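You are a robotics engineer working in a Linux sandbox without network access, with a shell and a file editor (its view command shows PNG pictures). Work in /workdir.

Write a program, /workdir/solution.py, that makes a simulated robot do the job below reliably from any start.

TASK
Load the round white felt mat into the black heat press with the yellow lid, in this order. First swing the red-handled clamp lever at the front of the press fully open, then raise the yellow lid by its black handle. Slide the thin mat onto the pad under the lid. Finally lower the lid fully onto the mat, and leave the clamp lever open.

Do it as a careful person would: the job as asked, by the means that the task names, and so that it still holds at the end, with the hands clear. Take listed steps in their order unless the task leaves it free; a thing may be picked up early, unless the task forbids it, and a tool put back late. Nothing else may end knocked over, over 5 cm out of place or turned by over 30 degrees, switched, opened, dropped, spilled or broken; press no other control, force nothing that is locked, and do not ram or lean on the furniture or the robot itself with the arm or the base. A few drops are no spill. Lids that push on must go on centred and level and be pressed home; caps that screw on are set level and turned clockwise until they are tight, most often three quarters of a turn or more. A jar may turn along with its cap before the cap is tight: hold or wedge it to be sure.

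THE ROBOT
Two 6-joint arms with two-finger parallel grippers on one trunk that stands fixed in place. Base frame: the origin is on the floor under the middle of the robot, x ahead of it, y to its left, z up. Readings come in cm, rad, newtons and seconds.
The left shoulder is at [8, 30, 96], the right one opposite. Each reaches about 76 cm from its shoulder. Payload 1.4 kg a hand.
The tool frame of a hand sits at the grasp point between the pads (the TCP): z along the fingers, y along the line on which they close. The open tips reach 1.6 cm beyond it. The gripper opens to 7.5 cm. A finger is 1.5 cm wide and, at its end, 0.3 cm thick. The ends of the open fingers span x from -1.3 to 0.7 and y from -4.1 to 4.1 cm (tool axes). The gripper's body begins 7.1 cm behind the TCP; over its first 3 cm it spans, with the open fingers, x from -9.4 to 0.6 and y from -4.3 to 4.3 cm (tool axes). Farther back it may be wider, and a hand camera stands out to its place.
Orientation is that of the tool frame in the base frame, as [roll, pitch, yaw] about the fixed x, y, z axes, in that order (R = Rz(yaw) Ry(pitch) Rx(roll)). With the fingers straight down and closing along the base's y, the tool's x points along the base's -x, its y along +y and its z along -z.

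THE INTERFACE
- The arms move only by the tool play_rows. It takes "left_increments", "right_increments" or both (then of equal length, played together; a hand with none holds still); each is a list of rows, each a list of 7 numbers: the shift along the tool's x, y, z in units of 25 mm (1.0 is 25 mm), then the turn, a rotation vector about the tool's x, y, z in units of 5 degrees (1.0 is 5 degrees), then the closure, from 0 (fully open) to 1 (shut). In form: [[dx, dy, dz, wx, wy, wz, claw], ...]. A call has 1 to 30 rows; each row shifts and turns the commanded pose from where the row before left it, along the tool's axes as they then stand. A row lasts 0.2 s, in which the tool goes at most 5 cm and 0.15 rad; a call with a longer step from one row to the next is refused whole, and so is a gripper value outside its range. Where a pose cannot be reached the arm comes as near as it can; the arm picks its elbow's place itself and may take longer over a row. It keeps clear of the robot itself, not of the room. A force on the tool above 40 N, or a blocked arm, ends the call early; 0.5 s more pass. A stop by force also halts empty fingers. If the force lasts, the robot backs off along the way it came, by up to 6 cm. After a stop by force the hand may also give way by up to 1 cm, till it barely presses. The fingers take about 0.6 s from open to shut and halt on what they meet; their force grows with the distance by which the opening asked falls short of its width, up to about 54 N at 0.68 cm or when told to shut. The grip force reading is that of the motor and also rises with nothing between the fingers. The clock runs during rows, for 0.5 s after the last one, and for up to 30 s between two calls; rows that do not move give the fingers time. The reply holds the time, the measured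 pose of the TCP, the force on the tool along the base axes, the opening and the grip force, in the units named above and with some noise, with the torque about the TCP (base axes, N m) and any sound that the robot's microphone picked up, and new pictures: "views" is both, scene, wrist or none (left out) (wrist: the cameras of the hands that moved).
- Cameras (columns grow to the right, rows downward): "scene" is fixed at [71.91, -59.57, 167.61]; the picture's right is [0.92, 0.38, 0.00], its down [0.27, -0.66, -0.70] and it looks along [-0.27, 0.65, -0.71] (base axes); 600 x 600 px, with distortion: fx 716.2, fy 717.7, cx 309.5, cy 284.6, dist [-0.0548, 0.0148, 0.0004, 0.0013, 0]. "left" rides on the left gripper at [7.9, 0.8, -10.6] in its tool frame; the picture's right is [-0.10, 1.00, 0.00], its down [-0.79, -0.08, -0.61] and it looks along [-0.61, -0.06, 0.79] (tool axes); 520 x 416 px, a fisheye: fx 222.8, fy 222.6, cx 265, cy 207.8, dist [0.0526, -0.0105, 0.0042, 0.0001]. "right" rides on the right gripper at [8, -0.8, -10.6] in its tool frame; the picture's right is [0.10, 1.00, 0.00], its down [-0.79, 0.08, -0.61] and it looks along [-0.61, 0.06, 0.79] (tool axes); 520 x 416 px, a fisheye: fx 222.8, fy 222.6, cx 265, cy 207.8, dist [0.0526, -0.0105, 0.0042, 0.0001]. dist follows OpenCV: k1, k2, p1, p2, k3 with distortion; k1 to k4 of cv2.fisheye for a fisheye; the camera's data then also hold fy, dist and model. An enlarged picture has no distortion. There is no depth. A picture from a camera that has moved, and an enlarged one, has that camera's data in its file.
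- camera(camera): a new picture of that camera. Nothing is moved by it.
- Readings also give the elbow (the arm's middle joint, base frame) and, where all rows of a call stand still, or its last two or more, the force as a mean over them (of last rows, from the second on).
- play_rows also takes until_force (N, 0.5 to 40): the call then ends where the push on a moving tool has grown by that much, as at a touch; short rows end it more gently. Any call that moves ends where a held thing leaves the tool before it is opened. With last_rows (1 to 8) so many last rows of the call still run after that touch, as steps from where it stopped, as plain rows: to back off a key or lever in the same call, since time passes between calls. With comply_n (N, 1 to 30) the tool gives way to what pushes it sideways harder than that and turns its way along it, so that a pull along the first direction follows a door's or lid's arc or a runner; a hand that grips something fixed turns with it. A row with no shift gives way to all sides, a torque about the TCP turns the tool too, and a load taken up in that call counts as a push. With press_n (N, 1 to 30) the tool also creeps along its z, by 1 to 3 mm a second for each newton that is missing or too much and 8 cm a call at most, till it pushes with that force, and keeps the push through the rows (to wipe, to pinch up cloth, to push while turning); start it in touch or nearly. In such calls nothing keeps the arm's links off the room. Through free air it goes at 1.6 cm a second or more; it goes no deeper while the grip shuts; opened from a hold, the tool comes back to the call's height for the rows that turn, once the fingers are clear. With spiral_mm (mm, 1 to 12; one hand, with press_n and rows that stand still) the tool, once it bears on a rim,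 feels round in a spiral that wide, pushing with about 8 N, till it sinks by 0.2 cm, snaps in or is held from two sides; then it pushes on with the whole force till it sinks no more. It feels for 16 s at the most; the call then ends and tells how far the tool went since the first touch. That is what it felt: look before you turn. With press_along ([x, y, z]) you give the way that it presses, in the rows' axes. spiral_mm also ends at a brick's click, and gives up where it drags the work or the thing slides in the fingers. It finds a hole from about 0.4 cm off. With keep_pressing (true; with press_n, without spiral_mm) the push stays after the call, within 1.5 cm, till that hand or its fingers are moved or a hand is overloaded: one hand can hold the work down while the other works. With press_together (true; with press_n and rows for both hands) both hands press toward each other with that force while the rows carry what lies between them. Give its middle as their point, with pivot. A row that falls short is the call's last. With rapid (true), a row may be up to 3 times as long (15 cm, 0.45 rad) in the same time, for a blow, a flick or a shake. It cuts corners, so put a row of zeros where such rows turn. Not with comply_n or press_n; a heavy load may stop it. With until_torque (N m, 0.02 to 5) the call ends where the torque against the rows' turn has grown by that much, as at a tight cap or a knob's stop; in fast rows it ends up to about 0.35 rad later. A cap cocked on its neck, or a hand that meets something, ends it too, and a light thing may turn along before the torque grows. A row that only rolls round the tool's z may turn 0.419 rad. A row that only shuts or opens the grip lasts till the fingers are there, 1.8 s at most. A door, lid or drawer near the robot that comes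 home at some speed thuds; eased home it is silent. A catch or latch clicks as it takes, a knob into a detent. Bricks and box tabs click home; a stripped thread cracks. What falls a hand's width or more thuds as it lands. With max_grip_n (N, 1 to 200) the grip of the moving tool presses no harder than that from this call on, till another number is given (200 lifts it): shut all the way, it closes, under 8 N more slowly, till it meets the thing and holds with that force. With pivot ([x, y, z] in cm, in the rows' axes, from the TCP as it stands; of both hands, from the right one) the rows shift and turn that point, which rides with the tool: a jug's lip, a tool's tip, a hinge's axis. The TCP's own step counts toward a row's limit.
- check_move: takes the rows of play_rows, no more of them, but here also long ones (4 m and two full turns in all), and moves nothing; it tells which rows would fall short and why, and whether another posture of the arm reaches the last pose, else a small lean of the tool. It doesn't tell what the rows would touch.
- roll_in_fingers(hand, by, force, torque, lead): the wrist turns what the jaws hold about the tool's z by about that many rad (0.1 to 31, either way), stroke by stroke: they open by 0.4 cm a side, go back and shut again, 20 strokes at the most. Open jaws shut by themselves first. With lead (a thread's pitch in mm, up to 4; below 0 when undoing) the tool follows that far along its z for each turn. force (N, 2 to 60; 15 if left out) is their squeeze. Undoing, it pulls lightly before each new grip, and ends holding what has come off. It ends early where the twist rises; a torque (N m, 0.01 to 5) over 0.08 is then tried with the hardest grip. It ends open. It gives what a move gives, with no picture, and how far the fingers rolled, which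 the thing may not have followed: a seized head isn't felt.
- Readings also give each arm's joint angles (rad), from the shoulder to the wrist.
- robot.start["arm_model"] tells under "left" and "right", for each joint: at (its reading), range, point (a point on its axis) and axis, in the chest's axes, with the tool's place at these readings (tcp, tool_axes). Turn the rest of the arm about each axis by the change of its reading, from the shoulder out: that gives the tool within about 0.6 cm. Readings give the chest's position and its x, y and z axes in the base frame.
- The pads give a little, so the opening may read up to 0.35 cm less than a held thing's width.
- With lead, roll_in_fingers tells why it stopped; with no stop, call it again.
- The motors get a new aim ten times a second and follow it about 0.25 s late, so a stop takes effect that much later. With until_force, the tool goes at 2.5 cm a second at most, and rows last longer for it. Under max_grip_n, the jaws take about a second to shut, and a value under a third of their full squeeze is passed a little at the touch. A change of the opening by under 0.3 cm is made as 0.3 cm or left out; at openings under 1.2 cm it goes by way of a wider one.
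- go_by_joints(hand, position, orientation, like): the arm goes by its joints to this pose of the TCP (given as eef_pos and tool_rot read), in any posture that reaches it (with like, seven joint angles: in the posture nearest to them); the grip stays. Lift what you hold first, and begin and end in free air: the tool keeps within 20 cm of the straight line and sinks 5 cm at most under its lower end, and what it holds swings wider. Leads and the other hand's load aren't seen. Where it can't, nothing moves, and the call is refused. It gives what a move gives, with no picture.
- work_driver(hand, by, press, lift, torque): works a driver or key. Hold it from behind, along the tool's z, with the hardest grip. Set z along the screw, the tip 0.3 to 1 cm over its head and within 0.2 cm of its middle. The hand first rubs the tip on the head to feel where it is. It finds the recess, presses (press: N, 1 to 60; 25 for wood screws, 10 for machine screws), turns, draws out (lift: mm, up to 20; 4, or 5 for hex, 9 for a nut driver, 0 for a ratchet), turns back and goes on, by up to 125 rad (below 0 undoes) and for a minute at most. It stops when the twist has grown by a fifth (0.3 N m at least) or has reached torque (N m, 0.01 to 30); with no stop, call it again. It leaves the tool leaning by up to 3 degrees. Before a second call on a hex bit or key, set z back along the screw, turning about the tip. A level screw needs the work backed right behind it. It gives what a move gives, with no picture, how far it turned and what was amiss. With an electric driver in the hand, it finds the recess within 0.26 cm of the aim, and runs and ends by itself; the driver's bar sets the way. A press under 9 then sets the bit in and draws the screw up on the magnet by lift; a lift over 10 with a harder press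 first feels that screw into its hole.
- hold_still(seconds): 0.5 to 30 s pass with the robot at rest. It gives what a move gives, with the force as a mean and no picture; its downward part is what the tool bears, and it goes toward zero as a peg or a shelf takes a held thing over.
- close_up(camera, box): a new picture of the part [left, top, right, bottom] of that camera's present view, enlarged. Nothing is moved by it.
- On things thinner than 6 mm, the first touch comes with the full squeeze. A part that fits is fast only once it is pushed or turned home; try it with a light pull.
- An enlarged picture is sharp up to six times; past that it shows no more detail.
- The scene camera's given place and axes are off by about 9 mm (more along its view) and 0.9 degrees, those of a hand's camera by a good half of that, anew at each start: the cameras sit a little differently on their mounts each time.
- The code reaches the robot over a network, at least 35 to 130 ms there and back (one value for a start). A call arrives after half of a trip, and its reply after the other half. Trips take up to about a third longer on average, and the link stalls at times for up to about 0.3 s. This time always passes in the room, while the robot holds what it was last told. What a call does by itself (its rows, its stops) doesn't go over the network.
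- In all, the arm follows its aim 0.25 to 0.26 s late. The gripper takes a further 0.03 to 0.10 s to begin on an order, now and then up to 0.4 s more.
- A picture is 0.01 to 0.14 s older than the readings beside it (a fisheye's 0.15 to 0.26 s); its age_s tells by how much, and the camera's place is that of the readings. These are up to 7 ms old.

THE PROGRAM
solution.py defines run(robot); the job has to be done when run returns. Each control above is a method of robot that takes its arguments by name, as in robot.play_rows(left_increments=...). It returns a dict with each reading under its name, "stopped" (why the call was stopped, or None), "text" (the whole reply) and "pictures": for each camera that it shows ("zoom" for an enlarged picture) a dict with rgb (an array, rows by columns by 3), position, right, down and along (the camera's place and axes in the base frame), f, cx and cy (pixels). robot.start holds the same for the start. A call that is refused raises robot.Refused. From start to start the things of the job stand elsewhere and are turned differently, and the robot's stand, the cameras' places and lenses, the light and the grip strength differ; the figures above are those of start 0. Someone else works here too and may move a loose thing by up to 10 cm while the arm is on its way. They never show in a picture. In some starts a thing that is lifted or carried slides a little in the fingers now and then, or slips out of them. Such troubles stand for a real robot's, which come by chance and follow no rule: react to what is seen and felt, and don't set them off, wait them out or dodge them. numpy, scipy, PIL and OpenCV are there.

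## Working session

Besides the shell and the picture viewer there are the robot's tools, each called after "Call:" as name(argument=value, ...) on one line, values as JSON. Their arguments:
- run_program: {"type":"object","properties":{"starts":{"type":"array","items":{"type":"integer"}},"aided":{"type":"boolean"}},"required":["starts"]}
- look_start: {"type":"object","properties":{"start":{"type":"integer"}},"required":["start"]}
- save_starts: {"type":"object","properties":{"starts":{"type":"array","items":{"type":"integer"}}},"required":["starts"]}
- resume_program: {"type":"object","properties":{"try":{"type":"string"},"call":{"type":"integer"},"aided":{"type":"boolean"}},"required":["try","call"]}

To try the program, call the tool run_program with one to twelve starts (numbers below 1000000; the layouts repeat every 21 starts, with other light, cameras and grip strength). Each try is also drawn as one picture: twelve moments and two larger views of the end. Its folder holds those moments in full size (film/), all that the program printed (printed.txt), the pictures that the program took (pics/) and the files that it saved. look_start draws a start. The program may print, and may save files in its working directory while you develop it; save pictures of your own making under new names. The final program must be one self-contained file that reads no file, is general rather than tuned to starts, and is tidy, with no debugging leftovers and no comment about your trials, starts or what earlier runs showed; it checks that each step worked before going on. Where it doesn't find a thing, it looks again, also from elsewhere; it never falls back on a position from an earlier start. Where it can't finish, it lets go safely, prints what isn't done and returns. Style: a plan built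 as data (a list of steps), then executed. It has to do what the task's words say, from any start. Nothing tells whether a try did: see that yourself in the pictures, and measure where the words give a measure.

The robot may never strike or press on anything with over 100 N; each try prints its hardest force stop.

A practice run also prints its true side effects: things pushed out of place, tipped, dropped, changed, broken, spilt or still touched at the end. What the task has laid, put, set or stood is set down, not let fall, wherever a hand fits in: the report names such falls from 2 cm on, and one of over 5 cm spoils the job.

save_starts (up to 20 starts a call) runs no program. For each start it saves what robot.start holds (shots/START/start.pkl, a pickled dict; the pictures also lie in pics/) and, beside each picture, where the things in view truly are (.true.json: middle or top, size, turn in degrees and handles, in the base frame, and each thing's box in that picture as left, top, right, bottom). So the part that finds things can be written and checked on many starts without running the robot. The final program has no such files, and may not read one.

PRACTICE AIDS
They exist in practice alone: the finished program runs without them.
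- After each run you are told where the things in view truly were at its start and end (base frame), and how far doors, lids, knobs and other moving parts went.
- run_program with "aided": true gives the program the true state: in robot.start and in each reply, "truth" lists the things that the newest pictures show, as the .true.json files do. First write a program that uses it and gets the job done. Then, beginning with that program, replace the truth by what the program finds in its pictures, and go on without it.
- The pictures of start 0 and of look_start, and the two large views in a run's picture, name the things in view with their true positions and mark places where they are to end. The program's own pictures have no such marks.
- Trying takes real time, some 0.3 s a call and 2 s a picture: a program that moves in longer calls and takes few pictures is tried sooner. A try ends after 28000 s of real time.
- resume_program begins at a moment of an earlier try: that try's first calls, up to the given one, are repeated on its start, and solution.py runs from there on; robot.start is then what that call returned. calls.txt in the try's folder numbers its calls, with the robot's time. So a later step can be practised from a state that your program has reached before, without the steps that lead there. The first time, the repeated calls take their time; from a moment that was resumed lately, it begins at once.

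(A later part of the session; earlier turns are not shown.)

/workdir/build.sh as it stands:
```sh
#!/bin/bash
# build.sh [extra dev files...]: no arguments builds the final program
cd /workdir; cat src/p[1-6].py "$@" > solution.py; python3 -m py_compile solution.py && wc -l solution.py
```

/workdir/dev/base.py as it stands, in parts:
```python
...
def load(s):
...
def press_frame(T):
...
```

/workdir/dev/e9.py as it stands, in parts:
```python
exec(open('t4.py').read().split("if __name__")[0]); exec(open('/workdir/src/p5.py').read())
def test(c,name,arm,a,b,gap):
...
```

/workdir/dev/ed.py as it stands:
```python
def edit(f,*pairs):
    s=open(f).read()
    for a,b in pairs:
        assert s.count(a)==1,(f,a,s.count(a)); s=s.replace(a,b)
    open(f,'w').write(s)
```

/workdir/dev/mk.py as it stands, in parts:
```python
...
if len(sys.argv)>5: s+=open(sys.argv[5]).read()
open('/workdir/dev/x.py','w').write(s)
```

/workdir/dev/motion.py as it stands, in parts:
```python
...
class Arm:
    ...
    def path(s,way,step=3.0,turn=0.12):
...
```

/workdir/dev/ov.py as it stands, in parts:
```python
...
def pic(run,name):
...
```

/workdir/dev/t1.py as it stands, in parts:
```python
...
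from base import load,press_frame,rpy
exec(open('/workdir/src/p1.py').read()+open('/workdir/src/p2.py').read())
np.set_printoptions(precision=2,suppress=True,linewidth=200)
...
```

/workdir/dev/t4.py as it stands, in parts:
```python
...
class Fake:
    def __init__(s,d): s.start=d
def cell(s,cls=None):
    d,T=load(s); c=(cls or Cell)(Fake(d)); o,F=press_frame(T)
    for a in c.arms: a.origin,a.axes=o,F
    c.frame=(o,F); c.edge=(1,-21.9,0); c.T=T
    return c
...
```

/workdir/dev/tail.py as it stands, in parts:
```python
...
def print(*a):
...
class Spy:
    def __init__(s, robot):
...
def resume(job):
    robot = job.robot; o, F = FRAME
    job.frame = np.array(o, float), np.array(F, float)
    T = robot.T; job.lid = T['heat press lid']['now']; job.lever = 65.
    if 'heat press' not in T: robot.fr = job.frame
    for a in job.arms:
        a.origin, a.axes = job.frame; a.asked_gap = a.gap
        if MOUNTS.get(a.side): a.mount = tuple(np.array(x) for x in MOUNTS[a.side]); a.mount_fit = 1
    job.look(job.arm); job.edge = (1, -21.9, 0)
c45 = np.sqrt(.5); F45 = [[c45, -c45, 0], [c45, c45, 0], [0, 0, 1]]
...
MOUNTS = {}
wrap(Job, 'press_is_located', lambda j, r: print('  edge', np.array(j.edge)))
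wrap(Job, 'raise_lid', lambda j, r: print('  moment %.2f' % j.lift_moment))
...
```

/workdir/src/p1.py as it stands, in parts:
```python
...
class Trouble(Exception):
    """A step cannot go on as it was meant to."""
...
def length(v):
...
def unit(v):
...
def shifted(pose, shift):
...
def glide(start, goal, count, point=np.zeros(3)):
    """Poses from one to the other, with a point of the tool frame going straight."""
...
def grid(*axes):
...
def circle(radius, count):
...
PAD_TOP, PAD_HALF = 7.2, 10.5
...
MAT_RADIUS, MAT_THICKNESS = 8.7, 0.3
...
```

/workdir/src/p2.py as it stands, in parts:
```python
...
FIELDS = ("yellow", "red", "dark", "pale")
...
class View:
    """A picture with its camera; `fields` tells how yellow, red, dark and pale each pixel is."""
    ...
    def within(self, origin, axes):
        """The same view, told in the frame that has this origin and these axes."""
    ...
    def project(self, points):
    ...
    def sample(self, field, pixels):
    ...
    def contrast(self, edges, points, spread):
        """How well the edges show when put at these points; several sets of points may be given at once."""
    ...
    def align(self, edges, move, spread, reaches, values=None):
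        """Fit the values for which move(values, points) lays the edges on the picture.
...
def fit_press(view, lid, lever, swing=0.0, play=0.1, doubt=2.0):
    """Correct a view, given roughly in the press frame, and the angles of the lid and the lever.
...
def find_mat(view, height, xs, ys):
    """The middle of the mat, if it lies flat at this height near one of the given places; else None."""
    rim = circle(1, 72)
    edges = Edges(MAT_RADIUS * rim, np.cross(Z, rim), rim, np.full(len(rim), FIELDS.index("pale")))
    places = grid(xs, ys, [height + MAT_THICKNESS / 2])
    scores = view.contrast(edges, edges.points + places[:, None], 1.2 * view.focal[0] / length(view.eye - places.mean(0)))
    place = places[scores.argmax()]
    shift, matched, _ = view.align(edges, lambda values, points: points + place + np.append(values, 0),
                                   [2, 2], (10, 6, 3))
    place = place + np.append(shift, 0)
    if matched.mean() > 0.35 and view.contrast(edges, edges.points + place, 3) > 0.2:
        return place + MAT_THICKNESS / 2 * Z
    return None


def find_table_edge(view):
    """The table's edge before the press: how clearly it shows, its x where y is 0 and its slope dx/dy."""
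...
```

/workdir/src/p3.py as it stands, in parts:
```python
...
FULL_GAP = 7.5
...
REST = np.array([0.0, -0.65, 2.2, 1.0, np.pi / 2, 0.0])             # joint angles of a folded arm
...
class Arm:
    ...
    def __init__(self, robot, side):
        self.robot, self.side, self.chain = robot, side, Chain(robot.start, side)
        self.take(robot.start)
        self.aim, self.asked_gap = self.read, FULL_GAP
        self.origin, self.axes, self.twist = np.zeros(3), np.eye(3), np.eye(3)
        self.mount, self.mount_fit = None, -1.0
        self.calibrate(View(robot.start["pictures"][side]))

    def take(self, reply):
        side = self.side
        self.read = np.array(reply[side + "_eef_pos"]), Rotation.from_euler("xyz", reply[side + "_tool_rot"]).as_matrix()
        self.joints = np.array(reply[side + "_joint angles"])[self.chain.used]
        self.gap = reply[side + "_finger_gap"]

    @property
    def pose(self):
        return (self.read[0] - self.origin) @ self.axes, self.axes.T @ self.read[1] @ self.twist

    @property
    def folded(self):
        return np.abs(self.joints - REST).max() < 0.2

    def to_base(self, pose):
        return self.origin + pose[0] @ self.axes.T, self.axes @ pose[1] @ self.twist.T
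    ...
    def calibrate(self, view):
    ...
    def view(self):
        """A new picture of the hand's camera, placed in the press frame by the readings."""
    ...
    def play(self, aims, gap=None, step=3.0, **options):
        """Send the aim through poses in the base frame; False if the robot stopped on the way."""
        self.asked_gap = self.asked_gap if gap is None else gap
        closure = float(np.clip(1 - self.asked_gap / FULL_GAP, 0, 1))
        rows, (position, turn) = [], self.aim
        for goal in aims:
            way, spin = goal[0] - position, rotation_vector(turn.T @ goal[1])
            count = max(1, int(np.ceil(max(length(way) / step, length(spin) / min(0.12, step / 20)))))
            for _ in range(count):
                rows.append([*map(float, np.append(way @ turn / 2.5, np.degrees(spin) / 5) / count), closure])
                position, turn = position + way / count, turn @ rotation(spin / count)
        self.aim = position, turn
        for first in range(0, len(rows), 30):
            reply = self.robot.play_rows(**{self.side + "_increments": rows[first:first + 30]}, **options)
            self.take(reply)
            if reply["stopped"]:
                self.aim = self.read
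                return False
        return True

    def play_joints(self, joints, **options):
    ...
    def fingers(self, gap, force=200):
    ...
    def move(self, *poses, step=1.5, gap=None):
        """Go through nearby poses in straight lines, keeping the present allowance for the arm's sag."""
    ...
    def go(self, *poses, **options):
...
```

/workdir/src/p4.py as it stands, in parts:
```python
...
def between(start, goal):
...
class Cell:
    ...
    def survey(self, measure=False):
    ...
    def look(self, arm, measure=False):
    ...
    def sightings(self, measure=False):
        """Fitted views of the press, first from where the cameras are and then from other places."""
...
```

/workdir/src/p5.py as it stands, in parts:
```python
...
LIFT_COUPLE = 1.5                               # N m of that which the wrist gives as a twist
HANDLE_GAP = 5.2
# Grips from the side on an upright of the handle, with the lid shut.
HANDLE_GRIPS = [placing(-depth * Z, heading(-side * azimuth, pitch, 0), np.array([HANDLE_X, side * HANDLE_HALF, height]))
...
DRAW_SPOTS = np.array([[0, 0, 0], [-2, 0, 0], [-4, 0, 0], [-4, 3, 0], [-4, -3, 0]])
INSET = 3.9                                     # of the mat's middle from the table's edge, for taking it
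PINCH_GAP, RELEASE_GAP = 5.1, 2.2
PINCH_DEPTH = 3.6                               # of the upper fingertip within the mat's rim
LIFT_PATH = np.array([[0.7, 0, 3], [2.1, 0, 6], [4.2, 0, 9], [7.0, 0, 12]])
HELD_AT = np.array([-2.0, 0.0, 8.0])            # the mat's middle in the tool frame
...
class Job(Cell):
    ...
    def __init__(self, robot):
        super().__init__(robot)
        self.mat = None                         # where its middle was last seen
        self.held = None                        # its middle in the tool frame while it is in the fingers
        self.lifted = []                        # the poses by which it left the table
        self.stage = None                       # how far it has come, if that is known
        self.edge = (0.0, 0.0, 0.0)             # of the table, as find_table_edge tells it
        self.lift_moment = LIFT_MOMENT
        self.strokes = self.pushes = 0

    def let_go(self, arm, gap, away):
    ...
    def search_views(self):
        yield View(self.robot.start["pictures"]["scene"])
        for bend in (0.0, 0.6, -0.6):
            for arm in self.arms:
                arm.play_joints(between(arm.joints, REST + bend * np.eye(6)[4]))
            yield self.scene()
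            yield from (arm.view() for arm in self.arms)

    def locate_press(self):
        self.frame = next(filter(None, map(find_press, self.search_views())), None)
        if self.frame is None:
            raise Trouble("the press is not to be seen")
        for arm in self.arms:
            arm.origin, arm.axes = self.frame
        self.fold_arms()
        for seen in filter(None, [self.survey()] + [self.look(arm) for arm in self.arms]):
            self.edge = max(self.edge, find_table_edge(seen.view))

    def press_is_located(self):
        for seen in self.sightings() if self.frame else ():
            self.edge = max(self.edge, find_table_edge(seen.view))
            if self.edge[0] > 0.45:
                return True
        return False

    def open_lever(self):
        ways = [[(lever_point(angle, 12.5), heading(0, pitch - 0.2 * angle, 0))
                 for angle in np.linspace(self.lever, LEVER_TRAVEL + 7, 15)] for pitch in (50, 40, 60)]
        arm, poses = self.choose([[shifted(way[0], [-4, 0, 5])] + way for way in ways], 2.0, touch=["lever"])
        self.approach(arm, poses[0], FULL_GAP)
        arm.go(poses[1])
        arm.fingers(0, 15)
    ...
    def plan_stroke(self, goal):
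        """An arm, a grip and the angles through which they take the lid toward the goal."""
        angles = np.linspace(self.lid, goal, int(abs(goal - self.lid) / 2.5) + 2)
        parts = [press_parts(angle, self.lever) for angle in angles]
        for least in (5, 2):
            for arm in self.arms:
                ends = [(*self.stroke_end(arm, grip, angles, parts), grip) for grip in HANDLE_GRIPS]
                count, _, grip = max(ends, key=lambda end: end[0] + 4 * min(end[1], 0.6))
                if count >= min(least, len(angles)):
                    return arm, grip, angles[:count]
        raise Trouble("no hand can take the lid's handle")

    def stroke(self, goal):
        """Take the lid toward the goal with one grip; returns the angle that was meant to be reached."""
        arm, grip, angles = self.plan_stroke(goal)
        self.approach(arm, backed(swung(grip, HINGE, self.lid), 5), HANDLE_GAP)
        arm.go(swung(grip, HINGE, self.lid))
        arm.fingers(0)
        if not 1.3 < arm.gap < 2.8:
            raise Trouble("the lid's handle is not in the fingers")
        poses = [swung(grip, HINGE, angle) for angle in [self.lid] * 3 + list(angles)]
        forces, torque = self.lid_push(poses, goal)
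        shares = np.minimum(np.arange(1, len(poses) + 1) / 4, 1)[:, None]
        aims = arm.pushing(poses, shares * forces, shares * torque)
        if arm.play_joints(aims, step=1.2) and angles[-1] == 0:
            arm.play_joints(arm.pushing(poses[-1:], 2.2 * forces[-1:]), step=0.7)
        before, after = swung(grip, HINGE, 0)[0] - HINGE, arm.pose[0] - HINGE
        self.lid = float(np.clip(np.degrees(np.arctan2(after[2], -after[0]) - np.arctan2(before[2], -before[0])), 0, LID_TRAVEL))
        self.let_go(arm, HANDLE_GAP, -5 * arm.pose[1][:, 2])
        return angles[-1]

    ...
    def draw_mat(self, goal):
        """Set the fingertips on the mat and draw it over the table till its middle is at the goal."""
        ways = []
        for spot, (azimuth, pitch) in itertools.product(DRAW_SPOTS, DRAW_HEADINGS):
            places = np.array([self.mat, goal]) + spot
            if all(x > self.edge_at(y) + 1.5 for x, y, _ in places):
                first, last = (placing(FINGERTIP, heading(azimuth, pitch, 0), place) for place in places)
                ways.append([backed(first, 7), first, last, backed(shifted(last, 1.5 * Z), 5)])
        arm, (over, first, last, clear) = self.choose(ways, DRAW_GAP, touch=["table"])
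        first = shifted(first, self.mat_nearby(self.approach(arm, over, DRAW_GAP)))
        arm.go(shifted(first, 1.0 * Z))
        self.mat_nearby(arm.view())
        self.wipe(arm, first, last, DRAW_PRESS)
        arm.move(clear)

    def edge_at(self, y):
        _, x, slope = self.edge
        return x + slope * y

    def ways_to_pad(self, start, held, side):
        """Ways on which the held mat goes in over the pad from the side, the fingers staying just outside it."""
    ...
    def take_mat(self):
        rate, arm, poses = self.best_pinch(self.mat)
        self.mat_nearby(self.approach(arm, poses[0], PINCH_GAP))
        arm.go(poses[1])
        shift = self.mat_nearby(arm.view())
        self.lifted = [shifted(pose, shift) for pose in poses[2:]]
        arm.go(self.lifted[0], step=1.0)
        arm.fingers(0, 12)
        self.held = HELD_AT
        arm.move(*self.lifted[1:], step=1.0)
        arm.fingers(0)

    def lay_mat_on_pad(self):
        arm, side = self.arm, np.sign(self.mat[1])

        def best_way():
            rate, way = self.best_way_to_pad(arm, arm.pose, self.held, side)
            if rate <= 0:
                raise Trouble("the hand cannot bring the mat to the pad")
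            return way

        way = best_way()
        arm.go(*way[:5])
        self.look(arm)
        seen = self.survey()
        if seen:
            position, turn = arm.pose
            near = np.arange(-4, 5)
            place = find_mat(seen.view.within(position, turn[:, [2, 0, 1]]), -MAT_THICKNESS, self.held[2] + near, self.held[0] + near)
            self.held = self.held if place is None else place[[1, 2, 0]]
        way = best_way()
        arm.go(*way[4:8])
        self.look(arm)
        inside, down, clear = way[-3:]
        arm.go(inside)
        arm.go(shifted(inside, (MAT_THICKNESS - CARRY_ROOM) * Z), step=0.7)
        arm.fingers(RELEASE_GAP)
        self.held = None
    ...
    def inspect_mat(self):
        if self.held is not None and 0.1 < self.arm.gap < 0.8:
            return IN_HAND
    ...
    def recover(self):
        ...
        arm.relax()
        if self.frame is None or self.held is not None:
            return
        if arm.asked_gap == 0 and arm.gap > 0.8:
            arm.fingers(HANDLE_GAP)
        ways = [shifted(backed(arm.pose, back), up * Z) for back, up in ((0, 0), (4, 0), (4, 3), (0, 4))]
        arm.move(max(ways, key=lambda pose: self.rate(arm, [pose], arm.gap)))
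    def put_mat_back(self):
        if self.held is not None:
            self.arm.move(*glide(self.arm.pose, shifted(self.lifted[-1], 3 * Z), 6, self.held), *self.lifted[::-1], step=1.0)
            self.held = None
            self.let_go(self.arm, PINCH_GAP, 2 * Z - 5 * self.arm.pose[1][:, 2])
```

```bash
cd /workdir && cat > /tmp/e1.py <<'EOF'
import sys; sys.path.insert(0,'/workdir/dev')
from ed import edit
edit('src/p2.py',
('''    places = grid(xs, ys, [height + MAT_THICKNESS / 2])
    scores = view.contrast(edges, edges.points + places[:, None], 1.2 * view.focal[0] / length(view.eye - places.mean(0)))
    place = places[scores.argmax()]
    shift, matched, _ = view.align(edges, lambda values, points: points + place + np.append(values, 0),
                                   [2, 2], (10, 6, 3))
    place = place + np.append(shift, 0)
    if matched.mean() > 0.35 and view.contrast(edges, edges.points + place, 3) > 0.2:
        return place + MAT_THICKNESS / 2 * Z
    return None
''','''    places = grid(xs, ys, [height + MAT_THICKNESS / 2])
    inside = view.project(places[:, None] + circle(MAT_RADIUS / 2, 8))
    bright = (view.sample(FIELDS.index("dark"), inside) < 0.35).mean(1) > 0.3
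    spread = 1.2 * view.focal[0] / length(view.eye - places)[:, None, None]
    place = places[(view.contrast(edges, edges.points + places[:, None], spread) * bright).argmax()]
    shift, matched, _ = view.align(edges, lambda values, points: points + place + values, [2, 2, 0.15], (14, 10, 6, 3))
    if matched.mean() > 0.35 and abs(shift[2]) < 1.5 and view.contrast(edges, edges.points + place + shift, 3) > 0.2:
        return np.append((place + shift)[:2], height + MAT_THICKNESS)
    return None
'''))
edit('src/p3.py',
('''        self.take(robot.start)
        self.aim, self.asked_gap = self.read, FULL_GAP
''','''        self.halt(robot.start)
        self.asked_gap = FULL_GAP
'''),
('''    @property
    def pose(self):''','''    def halt(self, reply):
        """Make the pose in this reply the robot's aim, so that later rows start from a known place."""
        self.take(reply)
        self.aim = self.read
        position, orientation, like = (reply[f"{self.side}_{key}"] for key in ("eef_pos", "tool_rot", "joint angles"))
        with contextlib.suppress(self.robot.Refused):
            self.take(self.robot.go_by_joints(hand=self.side, position=position, orientation=orientation, like=like))

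    @property
    def pose(self):'''),
('''            self.take(reply)
            if reply["stopped"]:
                self.aim = self.read
                return False
        return True
''','''            if reply["stopped"] or "out of reach" in reply["text"]:
                self.halt(reply)
                return False
            self.take(reply)
        return True
'''))
edit('src/p5.py',
('''INSET = 3.9 ''','''DRAW_LAG = 0.6                                  # by which the mat stays behind the fingertips
INSET = 3.9 '''),
('''        self.edge = (0.0, 0.0, 0.0)             # of the table, as find_table_edge tells it
''','''        self.edges = []                         # the table's edge, as each clear view tells it
'''),
('''        yield View(self.robot.start["pictures"]["scene"])
        for bend in (0.0, 0.6, -0.6):
            for arm in self.arms:
                arm.play_joints(between(arm.joints, REST + bend * np.eye(6)[4]))
''','''        yield from (View(self.robot.start["pictures"][camera]) for camera in ("scene", "right", "left"))
        for bend in (0.0, 0.6, -0.6):
            for arm in self.arms:
                arm.play_joints(between(arm.joints, REST + [arm.joints[0], 0, 0, 0, bend, 0]))
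'''),
('''        for seen in filter(None, [self.survey()] + [self.look(arm) for arm in self.arms]):
            self.edge = max(self.edge, find_table_edge(seen.view))

    def press_is_located(self):
        for seen in self.sightings() if self.frame else ():
            self.edge = max(self.edge, find_table_edge(seen.view))
            if self.edge[0] > 0.45:
                return True
        return False
''','''        for seen in filter(None, [self.survey()] + [self.look(arm) for arm in self.arms]):
            self.note_edge(seen.view)

    def note_edge(self, view):
        """Look for the table's edge in one more view; tells whether any view has shown it."""
        clearness, *line = find_table_edge(view)
        if clearness > 0.45:
            self.edges.append(line)
        return bool(self.edges)

    def edge_at(self, y):
        return np.median([x + slope * y for x, slope in self.edges])

    def press_is_located(self):
        return self.frame is not None and (bool(self.edges) or any(self.note_edge(seen.view) for seen in self.sightings()))
'''),
('''    def edge_at(self, y):
        _, x, slope = self.edge
        return x + slope * y

''',''),
('''int(abs(goal - self.lid) / 2.5) + 2)''','''min(int(abs(goal - self.lid) / 2.5) + 2, STROKE_ROWS))'''),
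('''HANDLE_GAP = 5.2
''','''RAMP_ROWS, STROKE_ROWS = 5, 25                  # the rows of one call: to build up the push, and to swing the lid
HANDLE_GAP = 5.2
'''),
('''[self.lid] * 3 + list(angles)]''','''[self.lid] * RAMP_ROWS + list(angles)]'''),
('''np.arange(1, len(poses) + 1) / 4, 1)''','''np.arange(1, len(poses) + 1) / (RAMP_ROWS + 1), 1)'''),
('''arm.play_joints(aims, step=1.2)''','''arm.play_joints(aims, step=4.5)'''),
('''            places = np.array([self.mat, goal]) + spot
''','''            places = np.array([self.mat, goal + DRAW_LAG * unit(goal - self.mat)]) + spot
'''),
('''        self.lifted = [shifted(pose, shift) for pose in poses[2:]]
        arm.go(self.lifted[0], step=1.0)
        arm.fingers(0, 12)
        self.held = HELD_AT
        arm.move(*self.lifted[1:], step=1.0)
        arm.fingers(0)
''','''        self.trail = [shifted(pose, shift) for pose in poses[2:]]
        arm.go(self.trail[0], step=1.0)
        self.held = HELD_AT
        for _ in range(3):
            arm.fingers(0, PINCH_FORCE)
            ahead = [pose for pose in self.trail if pose[0][2] > arm.pose[0][2] + 1]
            if arm.gap > MAT_GAPS[0] and ahead:
                with contextlib.suppress(Trouble):
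                    arm.move(*ahead, step=1.0)
        if not MAT_GAPS[0] < arm.gap < MAT_GAPS[1]:
            raise Trouble("the mat does not lie flat in the fingers")
        arm.fingers(0)
'''),
('''        self.lifted = []                        # the poses by which it left the table
''','''        self.trail = []                         # the poses by which the hand has brought it
'''),
('''PINCH_DEPTH = 3.6 ''','''PINCH_FORCE = 12.0                              # N while the mat, still on the table, lies aslant in the fingers
MAT_GAPS = 0.1, 0.8                             # between these the fingers hold the mat by its faces
PINCH_DEPTH = 3.6 '''),
('''        way = best_way()
        arm.go(*way[:5])
''','''        way = best_way()
        self.trail += way[:5]
        arm.go(*way[:5])
'''),
('''        way = best_way()
        arm.go(*way[4:8])
''','''        way = best_way()
        self.trail += way[4:-2]
        arm.go(*way[4:8])
'''),
('''0.1 < self.arm.gap < 0.8:''','''self.arm.gap > MAT_GAPS[0]:'''),
('''        if self.frame is None or self.held is not None:
            return
        if arm.asked_gap == 0 and arm.gap > 0.8:
            arm.fingers(HANDLE_GAP)
''','''        if self.held is not None and arm.gap > MAT_GAPS[1]:
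            self.put_mat_back()
        if self.frame is None or (self.held is not None and arm.gap > MAT_GAPS[0]):
            return
        if arm.asked_gap == 0 and arm.gap > MAT_GAPS[1]:
            arm.fingers(HANDLE_GAP)
'''),
('''        if self.held is not None:
            self.arm.move(*glide(self.arm.pose, shifted(self.lifted[-1], 3 * Z), 6, self.held), *self.lifted[::-1], step=1.0)
            self.held = None
            self.let_go(self.arm, PINCH_GAP, 2 * Z - 5 * self.arm.pose[1][:, 2])
''','''        """Take a mat that is still in the fingers back the way it came, and let go of it there."""
        arm, held, self.held = self.arm, self.held, None
        if held is not None and arm.gap > MAT_GAPS[0]:
            nearest = np.argmin([length(pose[0] - arm.pose[0]) for pose in self.trail])
            arm.fingers(0, PINCH_FORCE / 2)
            with contextlib.suppress(Trouble):
                arm.move(*self.trail[nearest::-1], step=1.0)
            self.let_go(arm, PINCH_GAP, 2 * Z - 5 * arm.pose[1][:, 2])
'''),
)
edit('dev/tail.py',
("job.edge = (1, -21.9, 0)","job.edges = [(-21.9, 0)]"),
("print('  edge', np.array(j.edge))","print('  edge', np.array(j.edges).tolist(), j.edges and j.edge_at(24))"))
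edit('dev/t4.py',("c.edge=(1,-21.9,0)","c.edges=[(-21.9,0)]"),
("    def __init__(s,d): s.start=d\n","    Refused=KeyError\n    def __init__(s,d): s.start=d\n    def go_by_joints(s,**k): raise KeyError\n"))
EOF
python3 /tmp/e1.py && grep -n "self.edge\b" src/*.py; grep -rn "out of reach" runs/03*/log.txt | cut -c1-330 | head -5
```

```text
(no output)
```

```bash
cd /workdir && grep -rn "NOTE" runs/03*/log.txt | cut -c1-330 | head -8; grep -rhn "reach" runs/03*/printed.txt | cut -c1-400 | head; cat dev/x.py | head -60
```

```text
runs/035_start2/log.txt:11:   !! NOTE call 9 right joints allow a turn about the tool's z of: [2.793, -1.396]
18:right hand out of reach, approached as far as the arm can: row 17 (row 17: the arm is stretched; short by 3.0 cm and 0.087 rad)

def run(robot):
    robot = Spy(robot); arm = Arm(robot, 'right'); ch = arm.chain
    print('zero', ch.zero, 'links', ch.links, list(robot.start.keys()))
    def rows_for(joints):
        rows, (position, turn) = [], arm.aim
        for p, R in zip(*ch.forward(joints)[:2]):
            rows.append([*map(float, np.append((p - position) @ turn / 2.5, np.degrees(rotation_vector(turn.T @ R)) / 5)), 0]); position, turn = p, R
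        return rows
    for base in ([0, .6, .8, .6, 1.57, 0], [0.37, .8, .8, .87, 1.5, .38], [0, .9, .8, -.3, 1.0, .8]):
        J = np.vstack([np.linspace(arm.joints, base, 6)[1:], np.array(base) + np.outer(-np.arange(1, 26) * .03, np.eye(6)[2])])
        r = robot.check_move(right_increments=rows_for(J)); print(base, 'q3 at rows', dict(zip(range(1, 31), J[:, 2].round(2))) if base[0] else '', r['text'][:900])
    for j, a, b in ((4, 0.6, 0.04), (4, 2.5, 3.1), (3, 1.2, 1.53), (3, -1.0, -1.53), (5, 1.7, 2.05)):
        base = np.array([0, .2, 1.3, .6, 1.57, 0]); base[j] = a; end = base.copy(); end[j] = b
        J = np.vstack([np.linspace(arm.joints, base, 11)[1:], np.linspace(base, end, 21)[1:]])
        r = robot.check_move(right_increments=rows_for(J)); print('joint', j, a, b, r['text'][:500])
    arm.play_joints(between(arm.joints, np.array([0, .1, 1.5, .6, 1.57, 0])))
    for k in range(2):
        t = robot.t; r0 = robot.last
        r = robot.go_by_joints(hand='right', position=r0['right_eef_pos'], orientation=r0['right_tool_rot'], like=r0['right_joint angles'])
        print('gbj', robot.t - t, r0['right_eef_pos'], r['right_eef_pos'], r0['right_tool_rot'], r['right_tool_rot'], r['stopped'], r['text'][-300:], list(r.keys()))
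```

```bash
cd /workdir && cat > /tmp/e2.py <<'EOF'
import sys; sys.path.insert(0,'/workdir/dev')
from ed import edit
edit('src/p3.py',
('''        self.halt(robot.start)
        self.asked_gap = FULL_GAP
''','''        self.take(robot.start)
        self.aim, self.asked_gap = self.read, FULL_GAP
'''),
('''        self.calibrate(View(robot.start["pictures"][side]))
''','''        self.calibrate(View(robot.start["pictures"][side]))
        self.halt(robot.start)
'''))
edit('src/p5.py',
('''            ahead = [pose for pose in self.trail if pose[0][2] > arm.pose[0][2] + 1]
            if arm.gap > MAT_GAPS[0] and ahead:
                with contextlib.suppress(Trouble):
                    arm.move(*ahead, step=1.0)
        if not MAT_GAPS[0] < arm.gap < MAT_GAPS[1]:
            raise Trouble("the mat does not lie flat in the fingers")
        arm.fingers(0)
''','''            with contextlib.suppress(Trouble):                  # after a slip the lift goes on if the mat is still there
                if arm.gap > MAT_GAPS[0]:
                    arm.move(*(pose for pose in self.trail if pose[0][2] > arm.pose[0][2] + 1), step=1.0)
                break
        arm.fingers(0)
        if not MAT_GAPS[0] < arm.gap < MAT_GAPS[1]:
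            raise Trouble("the mat does not lie flat in the fingers")
'''))
EOF
python3 /tmp/e2.py && ./build.sh dev/tail.py && cd dev && cat > w4.py <<'EOF'
from ov import *
F=np.array([[.7071,-.7071,0],[.7071,.7071,0],[0,0,1]]); o=np.array([67.18,-7.82,80])
for name in('171_right','150_right','160_right','186_right','211_right','228_right','247_right','248_scene','105_scene'):
    d=pic('031_start5',name); v=View(d).within(o,F); t=time.time()
    s=fit_press(v,56,65,9 if 'right' in name else 2); v=s.view
    print(name,round(s.fit,2),find_mat(v,PAD_TOP,np.arange(-9,10),np.arange(-10,11)),find_mat(v,0,np.arange(-26,16),np.arange(-40,41)),round(time.time()-t,2))
err=[]
for s in range(40):
    d,T=load(s); o,F=press_frame(T); m=(np.array(T['felt slipmat']['centre'])-o)@F
    v=fit_press(View(d['pictures']['scene']).within(o,F),0,0,2).view
    p=find_mat(v,0,np.arange(-26,16),np.arange(-40,41)); err.append(None if p is None else round(float(length((p-m)[:2])),2))
print(err)
EOF
python3 w4.py
```

```text
1419 solution.py
171_right 0.52 None [-15.35  23.04   0.3 ] 0.26
150_right 0.89 None [-15.5   22.98   0.3 ] 0.23
160_right 0.49 None [-15.77  22.45   0.3 ] 0.24
186_right 0.87 None [-17.03  24.08   0.3 ] 0.23
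211_right 0.52 [-2.55  6.2   7.5 ] None 0.22
228_right 0.55 [-2.11  2.67  7.5 ] [ 10.03 -38.87   0.3 ] 0.21
247_right 0.55 [-0.3   0.68  7.5 ] None 0.22
248_scene 0.69 None None 0.21
105_scene 0.54 None [-3.31 22.56  0.3 ] 0.2
[0.31, 0.13, 0.27, 0.15, 0.08, 0.09, 0.26, 0.18, 0.32, 0.2, 0.22, 0.23, None, 0.2, 0.18, 0.2, 0.42, 0.14, 0.13, 0.33, 0.14, 0.1, 0.19, 0.14, 0.13, 0.1, 0.2, 0.21, 0.2, 0.32, 0.26, 0.2, 0.23, 0.11, None, 0.08, 0.16, 0.2, 0.05, 0.15]
```

```bash
cd /workdir && cat > /tmp/e3.py <<'EOF'
import sys; sys.path.insert(0,'/workdir/dev')
from ed import edit
edit('src/p2.py',
('''    bright = (view.sample(FIELDS.index("dark"), inside) < 0.35).mean(1) > 0.3
    spread = 1.2 * view.focal[0] / length(view.eye - places)[:, None, None]
    place = places[(view.contrast(edges, edges.points + places[:, None], spread) * bright).argmax()]
''','''    bright = (view.sample(FIELDS.index("dark"), inside) < 0.35).mean(1) > 0.3
    scale = view.focal[0] / length(view.eye - places)                   # pixels a cm
    broad = 2 * MAT_RADIUS * scale * np.abs(unit(view.eye - places)[:, 2]) > 20
    scores = view.contrast(edges, edges.points + places[:, None], 1.2 * scale[:, None, None]) * bright * broad
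    if scores.max() <= 0:
        return None
    place = places[scores.argmax()]
'''))
EOF
python3 /tmp/e3.py && ./build.sh dev/tail.py && cd dev && python3 w4.py
```

```text
1423 solution.py
171_right 0.52 None [-15.35  23.04   0.3 ] 0.26
150_right 0.89 None [-15.5   22.98   0.3 ] 0.27
160_right 0.49 None [-15.77  22.45   0.3 ] 0.26
186_right 0.87 None [-17.03  24.08   0.3 ] 0.26
211_right 0.52 [-2.55  6.2   7.5 ] None 0.27
228_right 0.55 [-2.11  2.67  7.5 ] None 0.25
247_right 0.55 [-0.3   0.68  7.5 ] None 0.24
248_scene 0.69 None None 0.22
105_scene 0.54 None [-3.31 22.56  0.3 ] 0.24
[0.31, 0.13, 0.27, 0.15, 0.08, 0.09, 0.26, 0.18, 0.32, 0.2, 0.22, 0.23, None, 0.2, 0.18, 0.2, 0.42, 0.14, 0.13, 0.33, 0.14, 0.1, 0.19, 0.14, 0.13, 0.1, 0.2, 0.21, 0.2, 0.32, 0.26, 0.2, 0.23, 0.11, None, 0.08, 0.16, 0.2, 0.05, 0.15]
```

Call:
run_program(starts=[4,8,9,17,18,10], aided=true)

```text
start 4: the program ran to its end; ended at 271 s after 191 calls; force stops 0; side effects: none; picture: runs/036_start4/film.png
truly, at the start (base frame, cm): heat press clamp lever middle [57.0, -18.0, 95.8], turned to -0.0 degrees (shut 0.0, open 65.0); heat press lid middle [67.1, -7.8, 89.9], turned to -0.0 degrees (shut 0.0, open 65.0); felt slipmat middle [45.0, 3.7, 80.1], turned -37.0 degrees; heat press pad top [67.2, -7.8, 87.2], turned -45.0 degrees; board wiper middle [33.9, 19.8, 81.5], turned 135.0 degrees; heat press temperature knob middle [59.8, -21.5, 83.7], turned to -0.0 degrees (shut -135.0, open 135.0); sprung clamp tongue middle [58.3, -16.6, 90.0], slid to 0.22 (shut 0.0, open 0.5); heat press switch middle [63.2, -25.2, 83.1], turned to -18.0 degrees (shut -18.0, open 18.0); desk fan speed dial middle [54.1, 21.6, 84.7], turned to 0.0 degrees (shut 0.0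, open 120.0); desk fan middle [59.0, 26.5, 99.9], turned -45.0 degrees; desk fan vanes middle [56.1, 23.6, 106.5], turned to -0.1 degrees (shut 0.0, open 180.0); fan cord middle [63.6, 42.1, 83.8]; fan plug middle [64.9, 46.5, 97.0], turned -45.0 degrees; heat press middle [69.3, -5.7, 88.0], turned -45.0 degrees
truly, at the end (base frame, cm): heat press clamp lever middle [52.0, -23.0, 89.3], turned to 65.0 degrees (shut 0.0, open 65.0); heat press lid middle [67.1, -7.8, 90.0], turned to 0.2 degrees (shut 0.0, open 65.0); felt slipmat middle [66.9, -7.6, 87.4], turned -67.0 degrees; heat press pad top [67.2, -7.8, 87.2], turned -45.0 degrees; board wiper middle [33.9, 19.8, 81.5], turned 135.0 degrees; desk fan vanes middle [56.1, 23.6, 106.5], turned to -0.1 degrees (shut 0.0, open 180.0); desk fan speed dial middle [54.1, 21.6, 84.7], turned to 0.0 degrees (shut 0.0, open 120.0); desk fan middle [59.0, 26.5, 99.9], turned -45.0 degrees; sprung clamp tongue middle [58.3, -16.6, 90.3], slid to -0.0 (shut 0.0, open 0.5); heat press temperature knob middle [59.8, -21.5, 83.7], turned to -0.0 degrees (shut -135.0, open 135.0); heat press switch middle [63.2, -25.2, 83.1], turned to -18.0 degrees (shut -18.0, open 18.0); fan plug middle [64.9, 46.5, 97.0], turned -45.0 degrees; fan cord middle [63.6, 42.1, 83.8]
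truly, parts that move: heat press clamp lever turns from 0 (shut) to 65 (open) degrees: -0 at the start, -0 to 65 on the way, 65 at the end; heat press lid turns from 0 (shut) to 65 (open) degrees: -0 at the start, -0 to 55.7 on the way, 0.2 at the end; heat press temperature knob turns from -135 (shut) to 135 (open) degrees: -0 at the start, -0 to -0 on the way, -0 at the end; sprung clamp tongue slides from 0 (shut) to 5 (open) mm: 2.2 at the start, -0 to 2.2 on the way, -0 at the end; heat press switch turns from -18 (shut) to 18 (open) degrees: -18 at the start, -18 to -18 on the way, -18 at the end; desk fan speed dial turns from 0 (shut) to 120 (open) degrees: 0 at the start, 0 to 0 on the way, 0 at the end; desk fan vanes turns from 0 (shut) to 180 (open) degrees: -0.1 at the start, -0.1 to -0.1 on the way, -0.1 at the end
done: the mat lies on the pad, the lid is down and the clamp lever is open

start 8: the program ran to its end; ended at 322 s after 215 calls; force stops 0; side effects: none; picture: runs/036_start8/film.png
truly, at the start (base frame, cm): heat press clamp lever middle [60.5, -14.4, 95.8], turned to -0.0 degrees (shut 0.0, open 65.0); heat press lid middle [70.7, -4.3, 89.9], turned to -0.0 degrees (shut 0.0, open 65.0); felt slipmat middle [46.7, 9.8, 80.1], turned 141.0 degrees; heat press pad top [70.7, -4.2, 87.2], turned -45.0 degrees; board wiper middle [37.5, 23.3, 81.5], turned 135.0 degrees; heat press temperature knob middle [63.3, -18.0, 83.7], turned to -0.0 degrees (shut -135.0, open 135.0); desk fan speed dial middle [57.6, 25.1, 84.7], turned to 0.0 degrees (shut 0.0, open 120.0); sprung clamp tongue middle [61.9, -13.1, 90.0], slid to 0.22 (shut 0.0, open 0.5); heat press switch middle [66.7, -21.7, 83.1], turned to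 -18.0 degrees (shut -18.0, open 18.0); desk fan middle [62.6, 30.0, 99.9], turned -45.0 degrees; desk fan vanes middle [59.6, 27.1, 106.5], turned to 0.0 degrees (shut 0.0, open 180.0); fan cord middle [67.1, 45.6, 83.8]; fan plug middle [68.5, 50.1, 97.0], turned -45.0 degrees; heat press middle [72.8, -2.1, 88.0], turned -45.0 degrees
truly, at the end (base frame, cm): heat press clamp lever middle [55.5, -19.4, 89.3], turned to 64.7 degrees (shut 0.0, open 65.0); heat press lid middle [70.7, -4.3, 90.0], turned to 0.2 degrees (shut 0.0, open 65.0); felt slipmat middle [70.6, -4.3, 87.3], turned 116.0 degrees; heat press pad top [70.7, -4.2, 87.2], turned -45.0 degrees; board wiper middle [37.5, 23.3, 81.5], turned 135.0 degrees; desk fan vanes middle [59.6, 27.1, 106.5], turned to 0.0 degrees (shut 0.0, open 180.0); desk fan speed dial middle [57.6, 25.1, 84.7], turned to 0.0 degrees (shut 0.0, open 120.0); desk fan middle [62.6, 30.0, 99.9], turned -45.0 degrees; sprung clamp tongue middle [61.8, -13.1, 90.3], slid to -0.0 (shut 0.0, open 0.5); heat press temperature knob middle [63.3, -18.0, 83.7], turned to 0.0 degrees (shut -135.0, open 135.0); heat press switch middle [66.7, -21.7, 83.1], turned to -18.0 degrees (shut -18.0, open 18.0)
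truly, parts that move: heat press clamp lever turns from 0 (shut) to 65 (open) degrees: -0 at the start, -0 to 64.7 on the way, 64.7 at the end; heat press lid turns from 0 (shut) to 65 (open) degrees: -0 at the start, -0 to 54.5 on the way, 0.2 at the end; heat press temperature knob turns from -135 (shut) to 135 (open) degrees: -0 at the start, -0 to -0 on the way, 0 at the end; desk fan speed dial turns from 0 (shut) to 120 (open) degrees: 0 at the start, 0 to 0 on the way, 0 at the end; sprung clamp tongue slides from 0 (shut) to 5 (open) mm: 2.2 at the start, -0 to 2.2 on the way, -0 at the end; heat press switch turns from -18 (shut) to 18 (open) degrees: -18 at the start, -18 to -18 on the way, -18 at the end; desk fan vanes turns from 0 (shut) to 180 (open) degrees: 0 at the start, 0 to 0 on the way, 0 at the end
trouble: the lever is not in the fingers
done: the mat lies on the pad, the lid is down and the clamp lever is open

start 9: the program ran to its end; ended at 286 s after 213 calls; force stops 0; side effects: none; picture: runs/036_start9/film.png
truly, at the start (base frame, cm): heat press clamp lever middle [37.6, -53.0, 95.8], turned to -0.0 degrees (shut 0.0, open 65.0); heat press lid middle [51.9, -53.0, 89.9], turned to -0.0 degrees (shut 0.0, open 65.0); felt slipmat middle [49.1, -27.2, 80.1], turned 89.0 degrees; heat press pad top [52.0, -53.0, 87.2], turned -90.0 degrees; heat press switch middle [36.8, -62.5, 83.1], turned to -18.0 degrees (shut -18.0, open 18.0); heat press temperature knob middle [37.0, -57.5, 83.7], turned to -0.0 degrees (shut -135.0, open 135.0); sprung clamp tongue middle [39.5, -53.0, 90.0], slid to 0.22 (shut 0.0, open 0.5); sponge middle [32.0, 54.8, 92.6]; side plate middle [54.0, 57.8, 92.0], turned 90.0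 degrees; heat press middle [55.0, -53.0, 88.0], turned -90.0 degrees; board wiper middle [48.0, -10.0, 81.5], turned 90.0 degrees; top tea unit drawer middle [54.9, 67.5, 78.7], slid to 0.0 (shut 0.0, open 47.5); side plate middle [75.0, 57.8, 92.0], turned 90.0 degrees; slice of bread middle [75.1, 57.8, 92.3]
truly, at the end (base frame, cm): heat press clamp lever middle [30.5, -53.0, 89.3], turned to 65.0 degrees (shut 0.0, open 65.0); heat press lid middle [51.9, -53.0, 90.0], turned to 0.2 degrees (shut 0.0, open 65.0); felt slipmat middle [52.0, -52.6, 87.3], turned 64.0 degrees; heat press pad top [52.0, -53.0, 87.2], turned -90.0 degrees; sponge middle [32.0, 54.8, 92.6]; sprung clamp tongue middle [39.5, -53.0, 90.3], slid to -0.0 (shut 0.0, open 0.5); heat press temperature knob middle [37.0, -57.5, 83.7], turned to 0.0 degrees (shut -135.0, open 135.0); board wiper middle [48.0, -10.0, 81.5], turned 90.0 degrees; heat press switch middle [36.8, -62.5, 83.1], turned to -18.0 degrees (shut -18.0, open 18.0); side plate middle [54.0, 57.8, 92.0], turned 90.0 degrees; desk fan vanes middle [66.3, -23.0, 106.5], turned to 0.0 degrees (shut 0.0, open 180.0); desk fan speed dial middle [63.5, -23.0, 84.7], turned to 0.0 degrees (shut 0.0, open 120.0); heat press middle [55.0, -53.0, 88.0], turned -90.0 degrees
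truly, parts that move: heat press clamp lever turns from 0 (shut) to 65 (open) degrees: -0 at the start, -0 to 65 on the way, 65 at the end; heat press lid turns from 0 (shut) to 65 (open) degrees: -0 at the start, -0 to 55.8 on the way, 0.2 at the end; heat press switch turns from -18 (shut) to 18 (open) degrees: -18 at the start, -18 to -18 on the way, -18 at the end; heat press temperature knob turns from -135 (shut) to 135 (open) degrees: -0 at the start, -0 to -0 on the way, 0 at the end; sprung clamp tongue slides from 0 (shut) to 5 (open) mm: 2.2 at the start, -0 to 2.8 on the way, -0 at the end; top tea unit drawer slides from 0 (shut) to 475 (open) mm: 0 at the start, 0 to 0 on the way, 0 at the end; desk fan vanes turns from 0 (shut) to 180 (open) degrees: 0 at the start, 0 to 0 on the way, 0 at the end; desk fan speed dial turns from 0 (shut) to 120 (open) degrees: 0 at the start, 0 to 0 on the way, 0 at the end
trouble: the right arm met something
done: the mat lies on the pad, the lid is down and the clamp lever is open

start 17: the program ran to its end; ended at 269 s after 183 calls; force stops 2, the hardest at 40 N; side effects: none; picture: runs/036_start17/film.png
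truly, at the start (base frame, cm): heat press clamp lever middle [57.0, -10.9, 95.8], turned to -0.0 degrees (shut 0.0, open 65.0); heat press lid middle [67.1, -0.8, 89.9], turned to -0.0 degrees (shut 0.0, open 65.0); felt slipmat middle [41.3, 8.3, 80.1], turned 62.0 degrees; board wiper middle [33.9, 26.9, 81.5], turned 135.0 degrees; desk fan speed dial middle [54.1, 28.6, 84.7], turned to 0.0 degrees (shut 0.0, open 120.0); heat press temperature knob middle [59.8, -14.5, 83.7], turned to -0.0 degrees (shut -135.0, open 135.0); sprung clamp tongue middle [58.3, -9.6, 90.0], slid to 0.22 (shut 0.0, open 0.5); desk fan middle [59.0, 33.6, 99.9], turned -45.0 degrees; desk fan vanes middle [56.1, 30.6, 106.5], turned to 0.0 degrees (shut 0.0, open 180.0); fan cord middle [63.6, 49.1, 83.8]; fan plug middle [64.9, 53.6, 97.0], turned -45.0 degrees; heat press middle [69.3, 1.4, 88.0], turned -45.0 degrees
truly, at the end (base frame, cm): heat press clamp lever middle [52.0, -15.9, 89.3], turned to 65.0 degrees (shut 0.0, open 65.0); heat press lid middle [67.1, -0.8, 89.9], turned to 0.2 degrees (shut 0.0, open 65.0); felt slipmat middle [67.2, -0.7, 87.3], turned 35.0 degrees; heat press pad top [67.2, -0.7, 87.2], turned -45.0 degrees; board wiper middle [33.9, 26.9, 81.5], turned 135.0 degrees; desk fan vanes middle [56.1, 30.6, 106.5], turned to 0.0 degrees (shut 0.0, open 180.0); desk fan speed dial middle [54.1, 28.6, 84.7], turned to 0.0 degrees (shut 0.0, open 120.0); desk fan middle [59.0, 33.6, 99.9], turned -45.0 degrees; sprung clamp tongue middle [58.3, -9.6, 90.3], slid to -0.0 (shut 0.0, open 0.5)
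truly, parts that move: heat press clamp lever turns from 0 (shut) to 65 (open) degrees: -0 at the start, -0 to 65 on the way, 65 at the end; heat press lid turns from 0 (shut) to 65 (open) degrees: -0 at the start, -0 to 56.9 on the way, 0.2 at the end; desk fan speed dial turns from 0 (shut) to 120 (open) degrees: 0 at the start, 0 to 0 on the way, 0 at the end; heat press temperature knob turns from -135 (shut) to 135 (open) degrees: -0 at the start, -0 to -0 on the way, 0 at the end; sprung clamp tongue slides from 0 (shut) to 5 (open) mm: 2.2 at the start, -0 to 2.2 on the way, -0 at the end; desk fan vanes turns from 0 (shut) to 180 (open) degrees: 0 at the start, 0 to 0 on the way, 0 at the end; heat press switch turns from -18 (shut) to 18 (open) degrees: -18 at the start, -18 to -18 on the way, -18 at the end
done: the mat lies on the pad, the lid is down and the clamp lever is open

start 18: the program ran to its end; ended at 350 s after 246 calls; force stops 0; side effects: none; picture: runs/036_start18/film.png
truly, at the start (base frame, cm): heat press clamp lever middle [60.5, -14.4, 95.8], turned to -0.0 degrees (shut 0.0, open 65.0); heat press lid middle [70.7, -4.3, 89.9], turned to -0.0 degrees (shut 0.0, open 65.0); felt slipmat middle [44.5, 2.7, 80.1], turned 135.0 degrees; board wiper middle [37.5, 23.3, 81.5], turned 135.0 degrees; heat press temperature knob middle [63.3, -18.0, 83.7], turned to -0.0 degrees (shut -135.0, open 135.0); desk fan speed dial middle [57.6, 25.1, 84.7], turned to 0.0 degrees (shut 0.0, open 120.0); sprung clamp tongue middle [61.9, -13.1, 90.0], slid to 0.22 (shut 0.0, open 0.5); heat press switch middle [66.7, -21.7, 83.1], turned to -18.0 degrees (shut -18.0, open 18.0); desk fan middle [62.6, 30.0, 99.9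], turned -45.0 degrees; desk fan vanes middle [59.6, 27.1, 106.5], turned to 0.0 degrees (shut 0.0, open 180.0); fan cord middle [67.1, 45.6, 83.8]; fan plug middle [68.5, 50.1, 97.0], turned -45.0 degrees; heat press middle [72.8, -2.1, 88.0], turned -45.0 degrees
truly, at the end (base frame, cm): heat press clamp lever middle [55.5, -19.4, 89.3], turned to 65.0 degrees (shut 0.0, open 65.0); heat press lid middle [70.7, -4.3, 90.0], turned to 0.2 degrees (shut 0.0, open 65.0); felt slipmat middle [70.6, -4.4, 87.3], turned 111.0 degrees; heat press pad top [70.7, -4.2, 87.2], turned -45.0 degrees; board wiper middle [37.5, 23.3, 81.5], turned 135.0 degrees; desk fan vanes middle [59.6, 27.1, 106.5], turned to 0.0 degrees (shut 0.0, open 180.0); desk fan speed dial middle [57.6, 25.1, 84.7], turned to 0.0 degrees (shut 0.0, open 120.0); desk fan middle [62.6, 30.0, 99.9], turned -45.0 degrees; sprung clamp tongue middle [61.8, -13.1, 90.3], slid to -0.0 (shut 0.0, open 0.5); heat press temperature knob middle [63.3, -18.0, 83.7], turned to 0.0 degrees (shut -135.0, open 135.0); heat press switch middle [66.7, -21.7, 83.1], turned to -18.0 degrees (shut -18.0, open 18.0)
truly, parts that move: heat press clamp lever turns from 0 (shut) to 65 (open) degrees: -0 at the start, -0 to 65 on the way, 65 at the end; heat press lid turns from 0 (shut) to 65 (open) degrees: -0 at the start, -0 to 53.3 on the way, 0.2 at the end; heat press temperature knob turns from -135 (shut) to 135 (open) degrees: -0 at the start, -0 to -0 on the way, 0 at the end; desk fan speed dial turns from 0 (shut) to 120 (open) degrees: 0 at the start, 0 to 0 on the way, 0 at the end; sprung clamp tongue slides from 0 (shut) to 5 (open) mm: 2.2 at the start, -0 to 2.2 on the way, -0 at the end; heat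 press switch turns from -18 (shut) to 18 (open) degrees: -18 at the start, -18 to -18 on the way, -18 at the end; desk fan vanes turns from 0 (shut) to 180 (open) degrees: 0 at the start, 0 to 0 on the way, 0 at the end
done: the mat lies on the pad, the lid is down and the clamp lever is open

start 10: the program ran to its end; ended at 237 s after 171 calls; force stops 1, the hardest at 40 N; side effects: none; picture: runs/036_start10/film.png
truly, at the start (base frame, cm): heat press clamp lever middle [37.6, -53.0, 95.8], turned to -0.0 degrees (shut 0.0, open 65.0); heat press lid middle [51.9, -53.0, 89.9], turned to -0.0 degrees (shut 0.0, open 65.0); felt slipmat middle [41.3, -29.0, 80.1], turned -175.0 degrees; heat press pad top [52.0, -53.0, 87.2], turned -90.0 degrees; heat press switch middle [36.8, -62.5, 83.1], turned to -18.0 degrees (shut -18.0, open 18.0); heat press temperature knob middle [37.0, -57.5, 83.7], turned to -0.0 degrees (shut -135.0, open 135.0); sprung clamp tongue middle [39.5, -53.0, 90.0], slid to 0.22 (shut 0.0, open 0.5); sponge middle [32.0, 54.8, 92.6]; side plate middle [54.0, 57.8, 92.0], turned 90.0 degrees; heat press middle [55.0, -53.0, 88.0], turned -90.0 degrees; board wiper middle [48.0, -10.0, 81.5], turned 90.0 degrees; top tea unit drawer middle [54.9, 67.5, 78.7], slid to 0.0 (shut 0.0, open 47.5)
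truly, at the end (base frame, cm): heat press clamp lever middle [30.5, -53.0, 89.3], turned to 65.0 degrees (shut 0.0, open 65.0); heat press lid middle [51.9, -53.0, 90.0], turned to 0.2 degrees (shut 0.0, open 65.0); felt slipmat middle [51.8, -53.1, 87.4], turned 161.0 degrees; heat press pad top [52.0, -53.0, 87.2], turned -90.0 degrees; sponge middle [32.0, 54.8, 92.6]; sprung clamp tongue middle [39.5, -53.0, 90.3], slid to -0.0 (shut 0.0, open 0.5); heat press temperature knob middle [37.0, -57.5, 83.7], turned to 0.0 degrees (shut -135.0, open 135.0); board wiper middle [48.0, -10.0, 81.5], turned 90.0 degrees; heat press switch middle [36.8, -62.5, 83.1], turned to -18.0 degrees (shut -18.0, open 18.0); side plate middle [54.0, 57.8, 92.0], turned 90.0 degrees; heat press middle [55.0, -53.0, 88.0], turned -90.0 degrees; desk fan speed dial middle [63.5, -23.0, 84.7], turned to 0.0 degrees (shut 0.0, open 120.0); desk fan vanes middle [66.3, -23.0, 106.5], turned to 0.0 degrees (shut 0.0, open 180.0)
truly, parts that move: heat press clamp lever turns from 0 (shut) to 65 (open) degrees: -0 at the start, -0 to 65 on the way, 65 at the end; heat press lid turns from 0 (shut) to 65 (open) degrees: -0 at the start, -0 to 56.1 on the way, 0.2 at the end; heat press switch turns from -18 (shut) to 18 (open) degrees: -18 at the start, -18 to -18 on the way, -18 at the end; heat press temperature knob turns from -135 (shut) to 135 (open) degrees: -0 at the start, -0 to -0 on the way, 0 at the end; sprung clamp tongue slides from 0 (shut) to 5 (open) mm: 2.2 at the start, -0 to 2.2 on the way, -0 at the end; top tea unit drawer slides from 0 (shut) to 475 (open) mm: 0 at the start, 0 to 0 on the way, 0 at the end; desk fan speed dial turns from 0 (shut) to 120 (open)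 degrees: 0 at the start, 0 to 0 on the way, 0 at the end; desk fan vanes turns from 0 (shut) to 180 (open) degrees: 0 at the start, 0 to 0 on the way, 0 at the end
done: the mat lies on the pad, the lid is down and the clamp lever is open
```

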